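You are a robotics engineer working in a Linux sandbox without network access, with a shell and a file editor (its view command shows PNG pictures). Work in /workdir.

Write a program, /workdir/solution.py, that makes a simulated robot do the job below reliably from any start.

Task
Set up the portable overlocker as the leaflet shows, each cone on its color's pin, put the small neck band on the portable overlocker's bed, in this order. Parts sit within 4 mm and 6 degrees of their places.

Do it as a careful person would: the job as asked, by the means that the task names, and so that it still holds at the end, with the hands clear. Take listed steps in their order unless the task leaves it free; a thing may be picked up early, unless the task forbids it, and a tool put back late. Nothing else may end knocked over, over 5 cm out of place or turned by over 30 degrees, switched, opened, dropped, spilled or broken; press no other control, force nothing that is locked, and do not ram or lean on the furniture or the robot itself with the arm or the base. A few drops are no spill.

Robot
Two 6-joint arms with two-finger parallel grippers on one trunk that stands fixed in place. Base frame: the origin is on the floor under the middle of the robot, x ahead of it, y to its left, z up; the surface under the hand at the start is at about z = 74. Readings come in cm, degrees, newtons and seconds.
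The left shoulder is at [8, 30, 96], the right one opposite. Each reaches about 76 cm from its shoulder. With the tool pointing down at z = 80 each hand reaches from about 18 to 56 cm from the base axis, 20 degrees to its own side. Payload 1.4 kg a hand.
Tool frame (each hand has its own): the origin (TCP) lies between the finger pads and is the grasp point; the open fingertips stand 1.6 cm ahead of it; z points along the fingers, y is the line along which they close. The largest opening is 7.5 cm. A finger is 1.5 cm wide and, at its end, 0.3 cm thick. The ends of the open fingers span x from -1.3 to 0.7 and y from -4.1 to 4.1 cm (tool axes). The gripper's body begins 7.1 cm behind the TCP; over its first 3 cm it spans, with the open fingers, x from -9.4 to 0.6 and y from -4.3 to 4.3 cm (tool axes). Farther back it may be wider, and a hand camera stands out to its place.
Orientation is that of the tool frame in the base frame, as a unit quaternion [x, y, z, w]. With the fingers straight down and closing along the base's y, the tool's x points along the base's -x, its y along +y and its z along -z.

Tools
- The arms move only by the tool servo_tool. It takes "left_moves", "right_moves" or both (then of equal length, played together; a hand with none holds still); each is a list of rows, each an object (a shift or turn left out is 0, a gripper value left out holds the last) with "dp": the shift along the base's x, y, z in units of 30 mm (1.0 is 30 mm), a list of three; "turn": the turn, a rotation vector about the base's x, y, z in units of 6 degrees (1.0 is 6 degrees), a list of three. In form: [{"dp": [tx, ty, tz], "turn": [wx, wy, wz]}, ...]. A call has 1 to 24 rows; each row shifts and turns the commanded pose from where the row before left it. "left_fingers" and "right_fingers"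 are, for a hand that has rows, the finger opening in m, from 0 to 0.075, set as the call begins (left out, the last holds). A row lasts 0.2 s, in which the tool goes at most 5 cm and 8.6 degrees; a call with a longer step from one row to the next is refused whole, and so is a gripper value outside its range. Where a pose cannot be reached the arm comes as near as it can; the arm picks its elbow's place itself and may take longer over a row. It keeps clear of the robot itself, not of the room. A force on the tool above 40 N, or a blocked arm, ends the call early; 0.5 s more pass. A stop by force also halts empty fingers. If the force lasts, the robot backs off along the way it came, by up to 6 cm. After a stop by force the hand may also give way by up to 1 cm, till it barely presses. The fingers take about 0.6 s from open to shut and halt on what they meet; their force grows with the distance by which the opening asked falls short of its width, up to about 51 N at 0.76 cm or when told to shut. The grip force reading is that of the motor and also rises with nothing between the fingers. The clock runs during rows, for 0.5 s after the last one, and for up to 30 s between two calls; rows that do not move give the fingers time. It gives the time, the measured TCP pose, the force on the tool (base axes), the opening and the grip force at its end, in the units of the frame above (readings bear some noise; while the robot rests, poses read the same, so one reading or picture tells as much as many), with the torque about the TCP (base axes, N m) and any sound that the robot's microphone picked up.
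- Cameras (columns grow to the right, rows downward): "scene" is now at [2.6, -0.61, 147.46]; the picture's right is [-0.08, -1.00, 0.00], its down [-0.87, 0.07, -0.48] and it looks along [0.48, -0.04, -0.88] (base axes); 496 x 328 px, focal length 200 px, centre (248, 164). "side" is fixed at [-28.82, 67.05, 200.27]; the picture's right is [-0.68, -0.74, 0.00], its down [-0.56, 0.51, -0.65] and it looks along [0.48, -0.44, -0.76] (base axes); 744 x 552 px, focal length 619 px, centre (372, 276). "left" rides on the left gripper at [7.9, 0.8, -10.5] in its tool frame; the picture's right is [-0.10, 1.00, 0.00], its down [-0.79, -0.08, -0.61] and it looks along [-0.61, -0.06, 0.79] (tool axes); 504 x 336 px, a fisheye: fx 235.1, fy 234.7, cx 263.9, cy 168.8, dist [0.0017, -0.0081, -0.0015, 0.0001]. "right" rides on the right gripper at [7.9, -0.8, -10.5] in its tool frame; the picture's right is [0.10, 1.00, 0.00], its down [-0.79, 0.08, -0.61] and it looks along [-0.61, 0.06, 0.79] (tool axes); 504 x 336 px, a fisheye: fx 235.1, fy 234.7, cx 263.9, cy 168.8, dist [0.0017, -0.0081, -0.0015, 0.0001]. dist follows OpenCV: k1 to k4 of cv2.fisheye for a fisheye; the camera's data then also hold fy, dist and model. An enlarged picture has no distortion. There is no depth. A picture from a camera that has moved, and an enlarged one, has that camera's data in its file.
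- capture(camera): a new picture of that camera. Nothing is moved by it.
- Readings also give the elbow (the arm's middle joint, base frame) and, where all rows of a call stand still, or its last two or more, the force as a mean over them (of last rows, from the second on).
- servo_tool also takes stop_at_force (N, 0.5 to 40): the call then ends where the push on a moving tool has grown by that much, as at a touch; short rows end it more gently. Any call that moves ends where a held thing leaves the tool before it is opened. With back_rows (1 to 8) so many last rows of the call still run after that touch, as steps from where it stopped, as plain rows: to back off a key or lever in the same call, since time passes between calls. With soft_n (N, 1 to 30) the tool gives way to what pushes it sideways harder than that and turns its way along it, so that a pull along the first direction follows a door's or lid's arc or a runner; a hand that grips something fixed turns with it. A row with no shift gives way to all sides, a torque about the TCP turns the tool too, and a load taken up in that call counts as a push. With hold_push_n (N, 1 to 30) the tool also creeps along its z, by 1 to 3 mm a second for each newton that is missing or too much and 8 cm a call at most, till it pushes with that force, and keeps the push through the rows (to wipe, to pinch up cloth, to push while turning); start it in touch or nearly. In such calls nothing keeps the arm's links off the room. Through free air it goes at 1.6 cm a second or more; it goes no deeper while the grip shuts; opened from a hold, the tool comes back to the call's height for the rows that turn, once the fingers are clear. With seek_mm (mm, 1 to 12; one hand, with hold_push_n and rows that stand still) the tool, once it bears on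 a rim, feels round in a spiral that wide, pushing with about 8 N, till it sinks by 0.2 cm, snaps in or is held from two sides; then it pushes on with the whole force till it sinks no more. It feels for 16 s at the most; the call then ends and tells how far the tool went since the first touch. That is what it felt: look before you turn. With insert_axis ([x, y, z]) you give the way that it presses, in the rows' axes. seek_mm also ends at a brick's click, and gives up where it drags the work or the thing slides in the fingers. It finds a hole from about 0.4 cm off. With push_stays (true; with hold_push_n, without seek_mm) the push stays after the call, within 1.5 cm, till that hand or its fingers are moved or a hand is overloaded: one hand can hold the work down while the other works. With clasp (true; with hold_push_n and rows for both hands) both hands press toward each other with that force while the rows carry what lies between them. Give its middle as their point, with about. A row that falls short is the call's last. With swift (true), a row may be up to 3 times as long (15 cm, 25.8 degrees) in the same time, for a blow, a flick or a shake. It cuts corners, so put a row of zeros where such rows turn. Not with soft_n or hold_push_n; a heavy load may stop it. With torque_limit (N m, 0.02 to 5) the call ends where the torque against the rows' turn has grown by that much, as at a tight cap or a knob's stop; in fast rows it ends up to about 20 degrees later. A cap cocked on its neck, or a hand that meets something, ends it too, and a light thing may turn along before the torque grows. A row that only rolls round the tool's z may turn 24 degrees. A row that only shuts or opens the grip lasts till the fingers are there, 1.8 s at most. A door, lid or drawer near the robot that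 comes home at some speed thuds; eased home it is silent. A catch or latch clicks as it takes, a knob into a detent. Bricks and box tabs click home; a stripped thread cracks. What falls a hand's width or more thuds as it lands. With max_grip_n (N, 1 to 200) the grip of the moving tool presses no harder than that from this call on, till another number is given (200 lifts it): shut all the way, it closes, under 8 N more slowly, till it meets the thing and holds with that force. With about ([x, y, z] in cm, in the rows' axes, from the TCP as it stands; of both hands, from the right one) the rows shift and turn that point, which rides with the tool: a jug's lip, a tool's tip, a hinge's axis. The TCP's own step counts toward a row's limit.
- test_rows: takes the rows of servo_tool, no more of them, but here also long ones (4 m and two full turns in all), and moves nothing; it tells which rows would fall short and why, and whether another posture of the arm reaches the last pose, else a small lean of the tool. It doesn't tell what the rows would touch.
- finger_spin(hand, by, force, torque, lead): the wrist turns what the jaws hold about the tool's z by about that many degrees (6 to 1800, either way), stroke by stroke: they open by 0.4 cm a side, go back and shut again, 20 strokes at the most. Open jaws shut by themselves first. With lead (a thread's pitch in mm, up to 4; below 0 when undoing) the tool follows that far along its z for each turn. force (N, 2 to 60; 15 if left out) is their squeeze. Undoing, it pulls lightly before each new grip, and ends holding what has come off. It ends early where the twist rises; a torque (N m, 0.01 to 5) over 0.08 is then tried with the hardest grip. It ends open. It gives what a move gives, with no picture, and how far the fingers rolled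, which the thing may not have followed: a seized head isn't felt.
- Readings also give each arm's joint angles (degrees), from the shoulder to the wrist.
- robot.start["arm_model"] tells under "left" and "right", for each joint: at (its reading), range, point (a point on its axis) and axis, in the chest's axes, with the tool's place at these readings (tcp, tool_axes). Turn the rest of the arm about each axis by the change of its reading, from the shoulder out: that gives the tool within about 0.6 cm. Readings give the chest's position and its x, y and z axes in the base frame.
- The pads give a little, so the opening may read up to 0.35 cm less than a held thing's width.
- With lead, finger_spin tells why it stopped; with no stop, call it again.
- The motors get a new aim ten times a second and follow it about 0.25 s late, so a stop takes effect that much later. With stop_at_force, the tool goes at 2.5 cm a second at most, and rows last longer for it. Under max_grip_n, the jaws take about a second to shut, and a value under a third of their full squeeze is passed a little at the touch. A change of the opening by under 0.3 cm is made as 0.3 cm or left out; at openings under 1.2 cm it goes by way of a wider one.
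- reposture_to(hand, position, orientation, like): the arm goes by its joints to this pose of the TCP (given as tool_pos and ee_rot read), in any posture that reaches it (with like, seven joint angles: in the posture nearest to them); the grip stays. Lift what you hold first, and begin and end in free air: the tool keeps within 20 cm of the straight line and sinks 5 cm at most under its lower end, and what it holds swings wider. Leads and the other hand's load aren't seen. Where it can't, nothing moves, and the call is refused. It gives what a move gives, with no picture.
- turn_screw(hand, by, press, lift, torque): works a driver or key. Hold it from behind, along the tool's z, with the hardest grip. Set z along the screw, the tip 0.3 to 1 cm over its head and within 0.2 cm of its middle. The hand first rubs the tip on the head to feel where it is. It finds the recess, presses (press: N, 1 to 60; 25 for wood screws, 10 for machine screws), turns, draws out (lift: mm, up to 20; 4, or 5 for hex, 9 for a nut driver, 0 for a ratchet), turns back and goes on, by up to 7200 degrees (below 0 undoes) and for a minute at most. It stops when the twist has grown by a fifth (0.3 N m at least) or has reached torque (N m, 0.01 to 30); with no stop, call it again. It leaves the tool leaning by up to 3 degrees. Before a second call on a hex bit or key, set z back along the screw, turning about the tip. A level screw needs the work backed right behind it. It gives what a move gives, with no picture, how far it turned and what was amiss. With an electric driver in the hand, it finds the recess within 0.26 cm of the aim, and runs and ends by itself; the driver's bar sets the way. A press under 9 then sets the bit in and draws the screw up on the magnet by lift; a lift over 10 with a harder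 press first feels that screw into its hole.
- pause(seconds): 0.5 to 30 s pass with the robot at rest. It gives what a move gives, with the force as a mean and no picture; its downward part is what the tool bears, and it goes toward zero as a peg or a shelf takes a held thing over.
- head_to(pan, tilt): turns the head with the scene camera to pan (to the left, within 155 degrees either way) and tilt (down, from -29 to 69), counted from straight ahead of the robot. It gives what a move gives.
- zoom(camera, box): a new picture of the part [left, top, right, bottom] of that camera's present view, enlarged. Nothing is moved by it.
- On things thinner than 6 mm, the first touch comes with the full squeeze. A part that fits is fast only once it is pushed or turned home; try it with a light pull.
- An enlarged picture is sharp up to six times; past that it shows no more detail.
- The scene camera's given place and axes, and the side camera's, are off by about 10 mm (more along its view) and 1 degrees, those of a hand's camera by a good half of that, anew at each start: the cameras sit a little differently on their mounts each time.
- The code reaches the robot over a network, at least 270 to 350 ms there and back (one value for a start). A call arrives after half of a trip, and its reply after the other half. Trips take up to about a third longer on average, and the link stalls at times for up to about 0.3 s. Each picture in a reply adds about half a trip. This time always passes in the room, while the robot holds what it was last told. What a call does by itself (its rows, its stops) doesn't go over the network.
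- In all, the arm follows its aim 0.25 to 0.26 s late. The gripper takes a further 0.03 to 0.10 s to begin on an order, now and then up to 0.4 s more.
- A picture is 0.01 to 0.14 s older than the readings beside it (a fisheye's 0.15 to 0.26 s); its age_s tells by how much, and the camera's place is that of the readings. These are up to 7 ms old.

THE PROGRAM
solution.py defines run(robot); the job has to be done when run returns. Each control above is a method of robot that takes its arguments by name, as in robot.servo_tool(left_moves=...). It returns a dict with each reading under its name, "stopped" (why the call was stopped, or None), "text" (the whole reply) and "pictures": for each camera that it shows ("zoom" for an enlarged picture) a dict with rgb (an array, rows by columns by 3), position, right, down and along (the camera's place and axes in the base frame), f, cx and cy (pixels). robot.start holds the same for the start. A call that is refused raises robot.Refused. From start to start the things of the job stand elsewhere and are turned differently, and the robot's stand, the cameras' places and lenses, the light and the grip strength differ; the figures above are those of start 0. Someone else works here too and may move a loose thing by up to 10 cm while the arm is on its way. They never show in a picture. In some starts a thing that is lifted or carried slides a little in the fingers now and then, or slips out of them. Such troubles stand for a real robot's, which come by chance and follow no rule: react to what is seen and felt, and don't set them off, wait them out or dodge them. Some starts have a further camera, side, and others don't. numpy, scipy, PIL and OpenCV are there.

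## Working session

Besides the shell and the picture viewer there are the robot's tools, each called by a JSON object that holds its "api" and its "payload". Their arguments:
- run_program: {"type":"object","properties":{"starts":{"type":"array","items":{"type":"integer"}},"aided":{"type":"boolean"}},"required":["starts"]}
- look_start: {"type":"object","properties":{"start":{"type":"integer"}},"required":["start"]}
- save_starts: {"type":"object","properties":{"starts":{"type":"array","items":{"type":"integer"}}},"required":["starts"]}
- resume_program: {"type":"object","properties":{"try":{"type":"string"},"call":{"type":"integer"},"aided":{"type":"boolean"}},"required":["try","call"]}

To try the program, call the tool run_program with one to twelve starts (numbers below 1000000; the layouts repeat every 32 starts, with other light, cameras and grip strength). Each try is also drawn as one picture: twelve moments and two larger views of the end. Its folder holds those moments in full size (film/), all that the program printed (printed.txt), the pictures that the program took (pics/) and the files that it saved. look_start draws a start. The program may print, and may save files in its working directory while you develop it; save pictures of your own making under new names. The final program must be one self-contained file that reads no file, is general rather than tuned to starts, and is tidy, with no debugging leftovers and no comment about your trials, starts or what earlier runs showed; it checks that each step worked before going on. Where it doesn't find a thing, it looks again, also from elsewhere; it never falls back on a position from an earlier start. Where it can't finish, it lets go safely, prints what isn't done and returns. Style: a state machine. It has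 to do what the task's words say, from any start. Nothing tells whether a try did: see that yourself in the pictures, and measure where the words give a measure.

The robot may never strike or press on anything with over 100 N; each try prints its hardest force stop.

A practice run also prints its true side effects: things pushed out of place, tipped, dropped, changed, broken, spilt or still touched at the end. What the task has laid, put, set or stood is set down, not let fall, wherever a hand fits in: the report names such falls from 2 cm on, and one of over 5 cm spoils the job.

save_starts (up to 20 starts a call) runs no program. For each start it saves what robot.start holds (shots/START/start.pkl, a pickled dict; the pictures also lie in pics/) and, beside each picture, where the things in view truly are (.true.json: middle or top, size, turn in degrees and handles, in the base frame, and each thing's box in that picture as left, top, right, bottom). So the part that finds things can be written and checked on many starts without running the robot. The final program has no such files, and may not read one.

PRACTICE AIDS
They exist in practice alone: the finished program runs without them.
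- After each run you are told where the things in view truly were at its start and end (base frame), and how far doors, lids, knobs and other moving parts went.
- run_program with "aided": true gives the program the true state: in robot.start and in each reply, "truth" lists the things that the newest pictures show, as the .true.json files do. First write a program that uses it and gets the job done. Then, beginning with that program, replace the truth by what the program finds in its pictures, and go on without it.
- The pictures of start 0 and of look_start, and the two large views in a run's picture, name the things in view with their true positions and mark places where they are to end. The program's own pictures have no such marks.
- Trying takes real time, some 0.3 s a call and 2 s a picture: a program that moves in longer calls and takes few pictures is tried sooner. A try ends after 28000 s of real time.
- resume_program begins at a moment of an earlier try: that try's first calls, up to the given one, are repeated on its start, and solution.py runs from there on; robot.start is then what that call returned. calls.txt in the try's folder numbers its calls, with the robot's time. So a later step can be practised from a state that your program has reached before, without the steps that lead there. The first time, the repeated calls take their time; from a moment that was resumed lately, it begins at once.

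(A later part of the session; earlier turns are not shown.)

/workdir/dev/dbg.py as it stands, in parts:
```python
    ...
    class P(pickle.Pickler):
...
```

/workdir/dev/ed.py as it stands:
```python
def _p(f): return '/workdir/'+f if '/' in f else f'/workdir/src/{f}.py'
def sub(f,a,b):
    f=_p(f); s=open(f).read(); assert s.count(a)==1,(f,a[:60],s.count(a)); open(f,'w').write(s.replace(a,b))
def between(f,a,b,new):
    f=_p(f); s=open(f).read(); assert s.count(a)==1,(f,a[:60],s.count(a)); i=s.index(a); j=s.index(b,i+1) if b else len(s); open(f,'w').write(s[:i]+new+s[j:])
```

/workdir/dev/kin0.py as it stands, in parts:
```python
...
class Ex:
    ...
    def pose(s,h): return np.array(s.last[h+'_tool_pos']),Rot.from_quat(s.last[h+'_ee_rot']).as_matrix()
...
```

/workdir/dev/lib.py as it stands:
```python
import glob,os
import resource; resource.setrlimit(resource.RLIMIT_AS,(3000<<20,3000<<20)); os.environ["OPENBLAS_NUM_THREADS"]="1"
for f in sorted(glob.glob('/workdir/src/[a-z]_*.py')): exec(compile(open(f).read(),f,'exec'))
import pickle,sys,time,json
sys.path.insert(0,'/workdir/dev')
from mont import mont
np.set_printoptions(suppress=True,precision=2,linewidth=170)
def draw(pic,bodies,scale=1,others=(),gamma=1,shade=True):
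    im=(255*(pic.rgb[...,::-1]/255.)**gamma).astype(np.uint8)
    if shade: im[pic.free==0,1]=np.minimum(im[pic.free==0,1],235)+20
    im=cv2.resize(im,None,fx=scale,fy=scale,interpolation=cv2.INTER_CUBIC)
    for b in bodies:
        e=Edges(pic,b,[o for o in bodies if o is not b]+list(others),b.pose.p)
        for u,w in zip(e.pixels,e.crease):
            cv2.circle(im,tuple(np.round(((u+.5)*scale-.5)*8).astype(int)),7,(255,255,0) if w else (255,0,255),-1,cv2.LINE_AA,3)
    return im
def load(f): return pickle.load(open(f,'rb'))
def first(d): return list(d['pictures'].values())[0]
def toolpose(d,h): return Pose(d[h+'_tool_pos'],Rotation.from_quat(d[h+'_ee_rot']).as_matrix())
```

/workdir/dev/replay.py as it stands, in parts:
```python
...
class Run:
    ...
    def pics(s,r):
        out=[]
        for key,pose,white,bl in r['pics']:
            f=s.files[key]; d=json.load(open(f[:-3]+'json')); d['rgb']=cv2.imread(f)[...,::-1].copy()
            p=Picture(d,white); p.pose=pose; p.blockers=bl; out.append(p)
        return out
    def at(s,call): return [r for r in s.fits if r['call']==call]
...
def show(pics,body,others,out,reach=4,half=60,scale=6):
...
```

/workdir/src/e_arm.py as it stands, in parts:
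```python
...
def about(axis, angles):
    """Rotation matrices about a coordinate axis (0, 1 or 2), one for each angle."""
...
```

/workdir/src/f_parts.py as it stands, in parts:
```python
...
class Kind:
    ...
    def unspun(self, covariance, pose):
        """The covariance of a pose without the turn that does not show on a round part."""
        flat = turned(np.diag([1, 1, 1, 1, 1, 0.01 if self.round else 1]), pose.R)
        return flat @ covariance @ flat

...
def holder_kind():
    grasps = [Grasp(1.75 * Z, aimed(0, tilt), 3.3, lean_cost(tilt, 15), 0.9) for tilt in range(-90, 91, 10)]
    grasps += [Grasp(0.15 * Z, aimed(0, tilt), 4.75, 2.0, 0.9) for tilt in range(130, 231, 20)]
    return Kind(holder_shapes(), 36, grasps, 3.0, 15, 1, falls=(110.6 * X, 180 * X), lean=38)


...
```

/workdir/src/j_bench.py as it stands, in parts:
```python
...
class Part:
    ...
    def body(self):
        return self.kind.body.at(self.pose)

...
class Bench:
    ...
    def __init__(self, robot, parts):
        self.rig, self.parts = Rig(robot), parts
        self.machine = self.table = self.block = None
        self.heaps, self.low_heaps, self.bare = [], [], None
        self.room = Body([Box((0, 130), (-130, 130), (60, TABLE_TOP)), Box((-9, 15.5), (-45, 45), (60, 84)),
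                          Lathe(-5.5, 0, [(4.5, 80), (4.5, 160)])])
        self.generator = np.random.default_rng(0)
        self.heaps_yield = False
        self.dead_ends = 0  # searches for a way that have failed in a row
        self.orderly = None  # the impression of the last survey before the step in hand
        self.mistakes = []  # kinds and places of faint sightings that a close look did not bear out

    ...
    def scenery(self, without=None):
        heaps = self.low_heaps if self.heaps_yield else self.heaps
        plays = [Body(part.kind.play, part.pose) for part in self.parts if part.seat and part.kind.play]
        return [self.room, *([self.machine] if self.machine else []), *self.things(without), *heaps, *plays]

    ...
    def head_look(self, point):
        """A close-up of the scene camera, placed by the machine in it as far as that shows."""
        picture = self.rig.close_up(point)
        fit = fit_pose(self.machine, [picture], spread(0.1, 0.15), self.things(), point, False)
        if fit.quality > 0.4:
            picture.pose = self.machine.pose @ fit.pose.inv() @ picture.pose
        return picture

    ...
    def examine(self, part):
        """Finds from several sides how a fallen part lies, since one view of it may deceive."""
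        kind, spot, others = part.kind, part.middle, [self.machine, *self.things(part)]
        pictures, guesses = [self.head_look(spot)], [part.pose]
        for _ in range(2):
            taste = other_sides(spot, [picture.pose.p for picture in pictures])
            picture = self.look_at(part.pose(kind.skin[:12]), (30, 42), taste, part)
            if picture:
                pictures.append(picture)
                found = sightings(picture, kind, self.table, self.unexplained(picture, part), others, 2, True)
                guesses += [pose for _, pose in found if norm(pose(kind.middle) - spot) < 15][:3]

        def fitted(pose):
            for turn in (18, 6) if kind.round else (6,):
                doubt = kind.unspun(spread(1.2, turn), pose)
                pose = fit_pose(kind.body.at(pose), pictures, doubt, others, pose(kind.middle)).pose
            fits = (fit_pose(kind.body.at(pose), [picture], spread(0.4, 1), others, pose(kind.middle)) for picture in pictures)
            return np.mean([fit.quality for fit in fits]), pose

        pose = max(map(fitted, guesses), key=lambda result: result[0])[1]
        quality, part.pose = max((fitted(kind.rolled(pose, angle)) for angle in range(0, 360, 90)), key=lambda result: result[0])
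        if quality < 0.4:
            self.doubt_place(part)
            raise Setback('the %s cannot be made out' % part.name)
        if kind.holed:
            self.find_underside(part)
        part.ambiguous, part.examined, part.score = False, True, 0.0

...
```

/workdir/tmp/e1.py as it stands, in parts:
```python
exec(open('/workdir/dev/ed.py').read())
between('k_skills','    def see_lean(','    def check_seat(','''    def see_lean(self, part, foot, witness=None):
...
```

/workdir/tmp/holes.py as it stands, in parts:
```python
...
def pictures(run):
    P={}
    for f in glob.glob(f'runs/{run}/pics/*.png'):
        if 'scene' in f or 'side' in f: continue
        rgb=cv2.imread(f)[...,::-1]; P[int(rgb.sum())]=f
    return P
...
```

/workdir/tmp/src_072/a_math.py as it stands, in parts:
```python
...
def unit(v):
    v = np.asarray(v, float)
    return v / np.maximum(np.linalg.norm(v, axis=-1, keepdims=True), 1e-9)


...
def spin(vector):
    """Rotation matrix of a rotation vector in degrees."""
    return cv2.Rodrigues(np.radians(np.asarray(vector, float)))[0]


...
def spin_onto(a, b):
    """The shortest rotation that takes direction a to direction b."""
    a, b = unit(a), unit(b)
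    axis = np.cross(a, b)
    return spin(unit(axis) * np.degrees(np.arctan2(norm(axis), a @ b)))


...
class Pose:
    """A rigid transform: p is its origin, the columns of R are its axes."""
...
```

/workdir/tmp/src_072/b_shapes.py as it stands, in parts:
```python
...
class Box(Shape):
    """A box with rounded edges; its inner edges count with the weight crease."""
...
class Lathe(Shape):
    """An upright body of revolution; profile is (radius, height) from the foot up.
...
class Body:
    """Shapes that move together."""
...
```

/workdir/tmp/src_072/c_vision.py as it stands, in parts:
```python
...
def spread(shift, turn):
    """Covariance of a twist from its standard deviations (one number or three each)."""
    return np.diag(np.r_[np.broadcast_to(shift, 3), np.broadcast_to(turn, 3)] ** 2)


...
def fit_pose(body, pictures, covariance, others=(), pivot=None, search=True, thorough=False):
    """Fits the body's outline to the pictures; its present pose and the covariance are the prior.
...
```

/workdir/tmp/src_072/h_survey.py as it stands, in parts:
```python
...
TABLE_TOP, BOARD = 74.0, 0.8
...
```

```bash
cd /workdir && cat > tmp/t6.py <<'E'
exec(open('/workdir/dev/replay.py').read())
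R=Run('075'); k=holder_kind()
for call in (56,73):
    F=[r for r in R.at(call) if len(r['pics'])==3]
    for r in F: print(call,r['body'].pose(k.middle),f"t{r['body'].pose.tilt:.0f} -> ",r['fit'].pose(k.middle),f"t{r['fit'].pose.tilt:.0f} q{r['fit'].quality:.2f}")
r=[r for r in R.at(56) if len(r['pics'])==3][0]; pics=R.pics(r)
z=np.array([-.25,-.26,.93]); T=Pose((27.28,15.98,77.19),spin_onto(Z,unit(z)))@Pose(-k.middle)
cv2.imwrite('/workdir/tmp/v.png',np.hstack(show(pics,k.body.at(T),r['others'],None,half=40)))
print([fit_pose(k.body.at(T),[p],spread(.4,1),r['others'],T(k.middle)).quality for p in pics])
E
python tmp/t6.py
```

```text
56 [27.12 15.96 76.04] t178 ->  [27.22 15.82 76.13] t173 q0.34
56 [27.22 15.82 76.13] t173 ->  [27.19 15.83 76.13] t173 q0.31
56 [26.87 14.54 76.18] t4 ->  [26.95 14.65 76.3 ] t9 q0.20
56 [26.95 14.65 76.3 ] t9 ->  [26.91 14.65 76.26] t11 q0.21
56 [28.01 14.85 76.18] t111 ->  [27.91 14.7  76.06] t113 q0.24
56 [27.91 14.7  76.06] t113 ->  [27.83 14.68 75.95] t116 q0.23
56 [27.05 16.48 76.15] t109 ->  [27.12 16.53 76.15] t107 q0.21
56 [27.12 16.53 76.15] t107 ->  [27.1  16.53 76.17] t107 q0.24
56 [36.41 14.52 76.27] t111 ->  [35.14 12.63 76.83] t108 q0.22
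56 [35.14 12.63 76.83] t108 ->  [35.11 12.61 76.87] t109 q0.22
56 [36.55 15.08 76.28] t179 ->  [35.98 12.75 76.4 ] t177 q0.11
56 [35.98 12.75 76.4 ] t177 ->  [35.95 12.67 76.43] t178 q0.12
56 [35.27 14.47 76.25] t110 ->  [33.88 13.55 76.83] t103 q0.09
56 [33.88 13.55 76.83] t103 ->  [32.69 12.9  77.79] t106 q0.10
56 [27.19 15.83 76.13] t173 ->  [27.31 15.78 76.11] t169 q0.34
56 [27.31 15.78 76.11] t169 ->  [27.3  15.78 76.11] t169 q0.33
56 [27.19 15.83 76.13] t94 ->  [27.36 15.96 76.34] t90 q0.28
56 [27.36 15.96 76.34] t90 ->  [27.34 15.93 76.37] t88 q0.29
56 [27.19 15.83 76.13] t7 ->  [27.09 15.62 77.02] t7 q0.31
56 [27.09 15.62 77.02] t7 ->  [27.09 15.71 77.12] t10 q0.35
56 [27.19 15.83 76.13] t86 ->  [26.9  14.5  76.36] t104 q0.21
56 [26.9  14.5  76.36] t104 ->  [26.92 14.48 76.38] t103 q0.20
73 [27.13 15.98 76.05] t178 ->  [27.29 16.08 75.48] t178 q0.44
73 [27.29 16.08 75.48] t178 ->  [27.38 16.11 75.19] t178 q0.47
73 [27.44 14.   76.11] t4 ->  [27.28 15.98 77.19] t21 q0.84
73 [27.28 15.98 77.19] t21 ->  [27.28 15.98 77.19] t21 q0.84
73 [26.99 14.5  76.15] t111 ->  [27.03 15.59 76.41] t131 q0.36
73 [27.03 15.59 76.41] t131 ->  [27.04 15.59 76.41] t131 q0.35
73 [28.08 15.04 76.12] t113 ->  [28.42 15.41 76.26] t140 q0.35
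73 [28.42 15.41 76.26] t140 ->  [28.41 15.41 76.25] t140 q0.36
73 [26.94 15.72 76.35] t2 ->  [27.28 15.98 77.19] t21 q0.84
73 [27.28 15.98 77.19] t21 ->  [27.27 15.98 77.2 ] t21 q0.84
73 [28.52 17.25 76.09] t178 ->  [27.55 16.43 76.67] t152 q0.33
73 [27.55 16.43 76.67] t152 ->  [27.54 16.43 76.71] t152 q0.34
73 [26.77 15.53 76.19] t110 ->  [26.92 15.58 76.52] t117 q0.33
73 [26.92 15.58 76.52] t117 ->  [26.94 15.61 76.58] t119 q0.33
73 [27.28 15.98 77.19] t21 ->  [27.27 15.98 77.2 ] t21 q0.83
73 [27.27 15.98 77.2 ] t21 ->  [27.28 15.98 77.19] t21 q0.84
73 [27.28 15.98 77.19] t106 ->  [27.22 16.3  77.75] t125 q0.37
73 [27.22 16.3  77.75] t125 ->  [27.21 16.31 77.74] t123 q0.38
73 [27.28 15.98 77.19] t159 ->  [27.27 16.05 76.99] t156 q0.38
73 [27.27 16.05 76.99] t156 ->  [27.27 16.05 76.97] t157 q0.36
73 [27.28 15.98 77.19] t74 ->  [27.39 16.75 76.87] t73 q0.42
73 [27.39 16.75 76.87] t73 ->  [27.36 16.72 76.85] t72 q0.41
[np.float64(0.8494880703187758), np.float64(0.8036824042111442), np.float64(0.0)]
```

View /workdir/tmp/v.png

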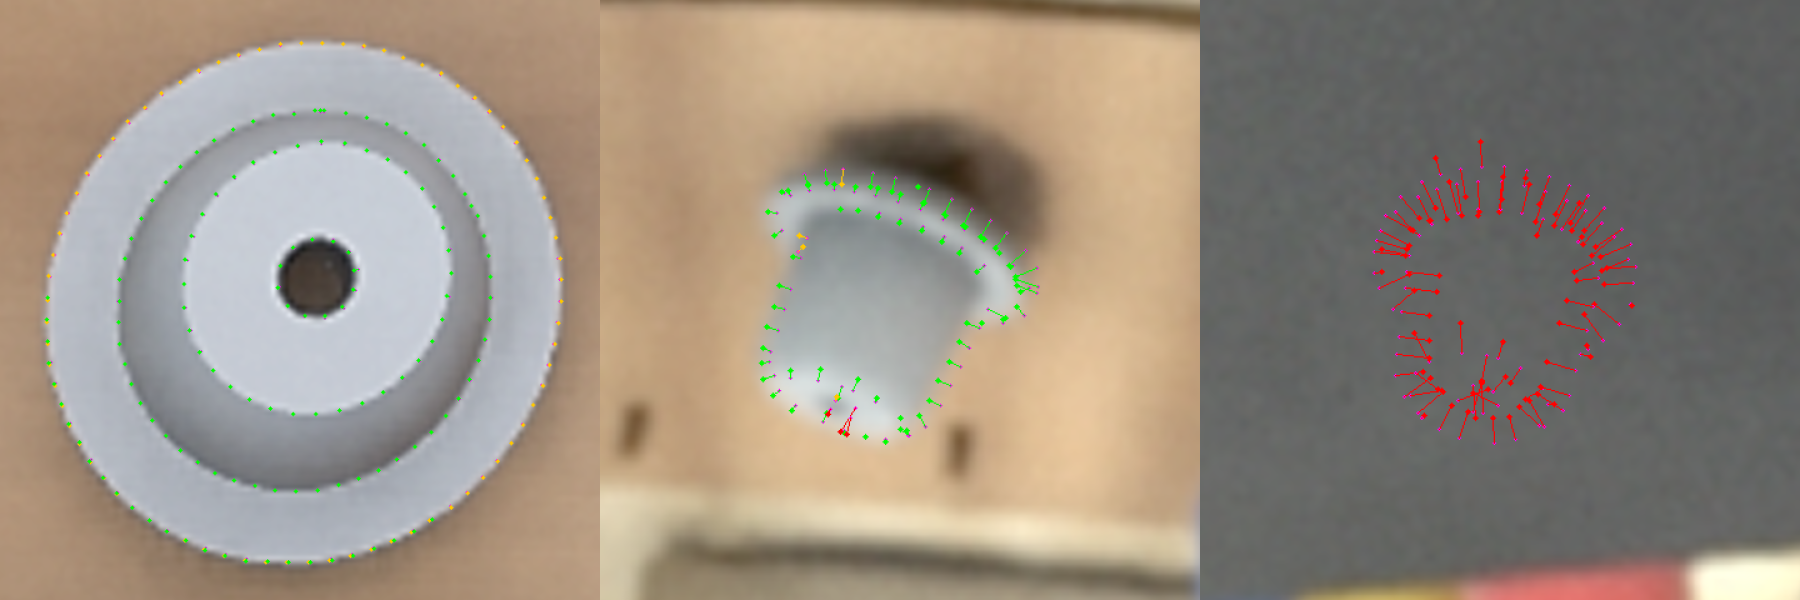

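```bash
cd /workdir && python - <<'E'
exec(open('/workdir/dev/ed.py').read())
sub('j_bench', """        self.room = Body([Box((0, 130), (-130, 130), (60, TABLE_TOP)), Box((-9, 15.5), (-45, 45), (60, 84)),
                          Lathe(-5.5, 0, [(4.5, 80), (4.5, 160)])])
""", """        self.room = Body([Box((0, 130), (-130, 130), (60, TABLE_TOP))])
        self.trunk = Body([Box((-9, 15.5), (-45, 45), (60, 84)), Lathe(-5.5, 0, [(4.5, 80), (4.5, 160)])])
""")
sub('j_bench', """        heaps = self.low_heaps if""", '''        """All that stands still; first the room, which hides nothing."""
        heaps = self.low_heaps if''')
sub('j_bench', "return [self.room, *([self.machine]", "return [self.room, self.trunk, *([self.machine]")
sub('j_bench', """            for turn in (18, 6) if kind.round else (6,):
                doubt = kind.unspun(spread(1.2, turn), pose)
                pose = fit_pose(kind.body.at(pose), pictures, doubt, others, pose(kind.middle)).pose
""", """            pose = fit_pose(kind.body.at(pose), pictures, kind.unspun(spread(1.2, 6), pose), others, pose(kind.middle)).pose
""")
sub('j_bench', """        pictures, guesses = [self.head_look(spot)], [part.pose]
""", """        pictures, guesses = [self.head_look(spot)], [part.pose]
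        if kind.round:
            propped = about(2, np.arange(0, 360, 45)) @ spin(20 * X)
            guesses += [Pose(spot + 0.5 * Z, R @ base) @ Pose(-kind.middle) for base in (np.eye(3), part.pose.R) for R in propped]
""")
E
cat > tmp/t6.py <<'E'
exec(open('/workdir/dev/replay.py').read())
R=Run('075'); kind=holder_kind()
for call in (56,73):
    r=[r for r in R.at(call) if len(r['pics'])==3][0]; pictures=R.pics(r); others=r['others']; P=r['body'].pose; spot=P(kind.middle)
    def fitted(pose):
        pose = fit_pose(kind.body.at(pose), pictures, kind.unspun(spread(1.2, 6), pose), others, pose(kind.middle)).pose
        fits = (fit_pose(kind.body.at(pose), [picture], spread(0.4, 1), others, pose(kind.middle)) for picture in pictures)
        return np.mean([fit.quality for fit in fits]), pose
    t=time.time()
    for a in range(0,360,45):
        q,p=fitted(Pose(spot+.5*Z,spin(20*about(2,a)@X))@Pose(-kind.middle)); print(call,a,f'{q:.2f}',p(kind.middle),f'{p.tilt:.0f}')
    print(time.time()-t)
E
python tmp/t6.py
```

```text
56 0 0.33 [27.   16.17 77.3 ] 23
56 45 0.20 [26.86 15.96 77.34] 17
56 90 0.20 [26.87 15.89 77.25] 18
56 135 0.24 [26.93 15.78 77.21] 19
56 180 0.27 [27.06 15.76 77.14] 19
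56 225 0.27 [27.05 15.82 77.18] 18
56 270 0.30 [26.99 15.85 77.23] 14
56 315 0.55 [27.25 15.97 77.27] 21
2.8108248710632324
73 0 0.81 [27.27 15.99 77.19] 21
73 45 0.45 [27.04 16.02 77.1 ] 14
73 90 0.35 [26.92 15.92 77.09] 17
73 135 0.37 [27.16 15.98 76.56] 15
73 180 0.42 [27.18 15.77 77.09] 18
73 225 0.42 [27.22 15.86 77.07] 17
73 270 0.48 [27.22 15.9  77.09] 16
73 315 0.83 [27.28 15.98 77.19] 21
2.93489408493042
```

```bash
cd /workdir && cat > tmp/t6.py <<'E'
exec(open('/workdir/dev/replay.py').read())
R=Run('075'); kind=holder_kind()
for call in (56,73):
  r=[r for r in R.at(call) if len(r['pics'])==3][0]; pictures=R.pics(r); others=r['others']; P=r['body'].pose; spot=P(kind.middle)
  for name,seq in dict(twice=[(1.2,6,0),(1.2,6,0)],wide=[(1.2,12,0),(.6,6,0)],thor=[(1.2,8,1)],hand=[(1.2,12,2),(.6,6,0)],hand6=[(1.2,6,2),(1.2,6,0)]).items():
    def fitted(pose):
        for s,w,m in seq: pose = fit_pose(kind.body.at(pose), pictures[m==2:], kind.unspun(spread(s, w), pose), others, pose(kind.middle),True,m==1).pose
        fits = (fit_pose(kind.body.at(pose), [picture], spread(0.4, 1), others, pose(kind.middle)) for picture in pictures)
        return np.mean([fit.quality for fit in fits]), pose
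    t=time.time()
    print(call,name,np.array([fitted(Pose(spot+.5*Z,spin(20*(a<360)*about(2,a)@X))@Pose(-kind.middle))[0] for a in range(0,361,45)]),f'{time.time()-t:.1f}')
E
python tmp/t6.py
```

```text
56 twice [0.32 0.2  0.19 0.24 0.27 0.28 0.31 0.55 0.36] 5.0
56 wide [0.34 0.33 0.19 0.3  0.34 0.28 0.31 0.55 0.36] 5.3
56 thor [0.54 0.55 0.3  0.25 0.31 0.45 0.54 0.55 0.55] 5.3
56 hand [0.54 0.37 0.33 0.38 0.37 0.51 0.37 0.55 0.36] 4.2
56 hand6 [0.54 0.38 0.18 0.26 0.28 0.31 0.36 0.55 0.37] 4.1
73 twice [0.82 0.82 0.36 0.43 0.41 0.49 0.49 0.83 0.83] 4.8
73 wide [0.81 0.81 0.8  0.82 0.51 0.82 0.58 0.83 0.83] 4.8
73 thor [0.81 0.81 0.73 0.73 0.75 0.81 0.81 0.83 0.83] 4.4
73 hand [0.81 0.82 0.82 0.81 0.82 0.82 0.81 0.83 0.82] 4.1
73 hand6 [0.81 0.82 0.8  0.5  0.73 0.82 0.82 0.82 0.82] 4.0
```

```bash
cd /workdir; wc -l src/*; grep -n "def examine" -A70 src/j_bench.py
```

```text
   104 src/a_math.py
   261 src/b_shapes.py
   314 src/c_vision.py
    81 src/d_models.py
   161 src/e_arm.py
   146 src/f_parts.py
   326 src/g_plan.py
   205 src/h_survey.py
   236 src/i_robot.py
   402 src/j_bench.py
   328 src/k_skills.py
   270 src/l_job.py
  2834 total
297:    def examine(self, part):
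298-        """Finds from several sides how a fallen part lies, since one view of it may deceive."""
299-        kind, spot, others = part.kind, part.middle, [self.machine, *self.things(part)]
300-        pictures, guesses = [self.head_look(spot)], [part.pose]
301-        if kind.round:
302-            propped = about(2, np.arange(0, 360, 45)) @ spin(20 * X)
303-            guesses += [Pose(spot + 0.5 * Z, R @ base) @ Pose(-kind.middle) for base in (np.eye(3), part.pose.R) for R in propped]
304-        for _ in range(2):
305-            taste = other_sides(spot, [picture.pose.p for picture in pictures])
306-            picture = self.look_at(part.pose(kind.skin[:12]), (30, 42), taste, part)
307-            if picture:
308-                pictures.append(picture)
309-                found = sightings(picture, kind, self.table, self.unexplained(picture, part), others, 2, True)
310-                guesses += [pose for _, pose in found if norm(pose(kind.middle) - spot) < 15][:3]
311-
312-        def fitted(pose):
313-            pose = fit_pose(kind.body.at(pose), pictures, kind.unspun(spread(1.2, 6), pose), others, pose(kind.middle)).pose
314-            fits = (fit_pose(kind.body.at(pose), [picture], spread(0.4, 1), others, pose(kind.middle)) for picture in pictures)
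315-            return np.mean([fit.quality for fit in fits]), pose
316-
317-        pose = max(map(fitted, guesses), key=lambda result: result[0])[1]
318-        quality, part.pose = max((fitted(kind.rolled(pose, angle)) for angle in range(0, 360, 90)), key=lambda result: result[0])
319-        if quality < 0.4:
320-            self.doubt_place(part)
321-            raise Setback('the %s cannot be made out' % part.name)
322-        if kind.holed:
323-            self.find_underside(part)
324-        part.ambiguous, part.examined, part.score = False, True, 0.0
325-
326-    def find_underside(self, part):
327-        """Looks at the top or the underside of a holed part, and turns its pose over if that is the other one."""
328-        axis, spot = part.pose.R[:, 2], part.middle
329-        points = part.pose(part.kind.skin[:12])
330-        picture = self.look_at(points, (24, 38), lambda joints, eyes: -8 * abs(unit(eyes - spot) @ axis), part)
331-        picture = picture or self.head_look(spot)
332-        facing = part.kind.rolled(part.pose, 180 * ((picture.pose.p - spot) @ axis > 0))
333-        part.pose = facing if shows_holes(picture, facing) else part.kind.rolled(facing, 180)
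334-
335-    def calibrate(self, arm):
336-        """Finds the camera's mount and colour cast, then the arm's errors, from a few views of the machine."""
337-        marks = self.machine.pose([(x, 0, PLATE_TOP + 1) for x in (-12.2, -5.2, 5.2)]
338-                                  + [(-7, y, BED_TOP + 1) for y in (-10, -22)])
339-
340-        def novelty(joints, eyes):
341-            modes = Posture(arm.side, joints).error_modes()
342-            return -1.5 * np.log(np.einsum('nij,jk,nik->n', modes, arm.doubt, modes)) + 3 * ramp(eyes[:, 2], 112, 100)
343-
344-        mounts, whites, good = [], [], 0
345-        arm.fingers(3.0)
346-        for view in range(11):
347-            joints = self.viewpoint(arm, marks, (30, 44 + 2 * view), novelty)
348-            if joints is None:
349-                continue
350-            self.travel_to(arm, joints)
351-            picture = arm.picture()
352-            whites.append(picture.white)
353-            if len(mounts) < 3:
354-                mounts.append(arm.find_mount(picture))
355-                arm.mount = max(mounts, key=lambda m: m[0])[1]
356-                arm.place(picture)
357-            good += arm.learn(picture, self.machine, self.things()) > 0.5
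358-            if good == 6:
359-                arm.white, arm.calibrated = np.median(whites, 0), True
360-                return
361-        raise Setback('the %s camera does not find the machine' % arm.name)
362-
363-    def refit(self, part, pictures, covariance, search=True, widen=False, pivot=None):
364-        """Fits a part to the pictures, if asked with wider doubt while the fit is poor; tells how well its outline agreed."""
365-        covariance, others = part.kind.unspun(covariance, part.pose), [self.machine, *self.things(part)]
366-        fit = fit_pose(part.body, pictures, covariance, others, part.middle if pivot is None else pivot, search, True)
367-        for width, poor in ((3, 0.65), (7, 0.45)):
```

```bash
cd /workdir; cat dev/ed.py; cat dev/mid; cat dev/build.py; cat tmp/t6.py
```

```text
def _p(f): return '/workdir/'+f if '/' in f else f'/workdir/src/{f}.py'
def sub(f,a,b):
    f=_p(f); s=open(f).read(); assert s.count(a)==1,(f,a[:60],s.count(a)); open(f,'w').write(s.replace(a,b))
def between(f,a,b,new):
    f=_p(f); s=open(f).read(); assert s.count(a)==1,(f,a[:60],s.count(a)); i=s.index(a); j=s.index(b,i+1) if b else len(s); open(f,'w').write(s[:i]+new+s[j:])
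#!/usr/bin/env python
# mid "0,1,2" "5": dbg build that begins anew with these steps done and these parts handled
import sys,os,pickle,base64
os.system('python /workdir/dev/build.py dbg')
st=pickle.load(open('/workdir/shots/0/start.pkl','rb')); st={k:v for k,v in st.items() if k.startswith(('left','right','pictures'))}
st['pictures']={k:{**v,'rgb':v['rgb'][:40,:40].copy()} for k,v in st['pictures'].items() if k in('left','right')}
open('/workdir/solution.py','a').write(f'\nMID_DONE=[{sys.argv[1]}]\nMID_HANDLED=[{sys.argv[2]}]\nMID_START=pickle.loads(base64.b64decode({base64.b64encode(pickle.dumps(st))}))\n'+open('/workdir/dev/x_mid.py').read())
import glob,sys,base64,pickle
s=''.join(open(f).read() for f in sorted(glob.glob('/workdir/src/[a-z]_*.py')))
for f in sys.argv[1:]:
    if '@' in f:
        run,call=f.split('@'); d=glob.glob(f'/workdir/runs/{run}*')[0]
        st=pickle.load(open('/workdir/shots/0/start.pkl','rb')); st={k:v for k,v in st.items() if k.startswith(('left','right','pictures'))}
        st['pictures']={k:{**v,'rgb':v['rgb'][:40,:40].copy()} for k,v in st['pictures'].items() if k in('left','right')}
        s+=f'\nRESUME=({call},{base64.b64encode(open(f"{d}/snap{call}.pkl","rb").read())})\nRESUME_START=pickle.loads(base64.b64decode({base64.b64encode(pickle.dumps(st))}))\n'
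    else: s+='\n\n'+open('/workdir/dev/'+f+'.py').read()
open('/workdir/solution.py','w').write(s); compile(s,'solution.py','exec'); print(s.count('\n'),'lines',len(s)//1000,'kB')
exec(open('/workdir/dev/replay.py').read())
R=Run('075'); kind=holder_kind()
for call in (56,73):
  r=[r for r in R.at(call) if len(r['pics'])==3][0]; pictures=R.pics(r); others=r['others']; P=r['body'].pose; spot=P(kind.middle)
  for name,seq in dict(twice=[(1.2,6,0),(1.2,6,0)],wide=[(1.2,12,0),(.6,6,0)],thor=[(1.2,8,1)],hand=[(1.2,12,2),(.6,6,0)],hand6=[(1.2,6,2),(1.2,6,0)]).items():
    def fitted(pose):
        for s,w,m in seq: pose = fit_pose(kind.body.at(pose), pictures[m==2:], kind.unspun(spread(s, w), pose), others, pose(kind.middle),True,m==1).pose
        fits = (fit_pose(kind.body.at(pose), [picture], spread(0.4, 1), others, pose(kind.middle)) for picture in pictures)
        return np.mean([fit.quality for fit in fits]), pose
    t=time.time()
    print(call,name,np.array([fitted(Pose(spot+.5*Z,spin(20*(a<360)*about(2,a)@X))@Pose(-kind.middle))[0] for a in range(0,361,45)]),f'{time.time()-t:.1f}')
```

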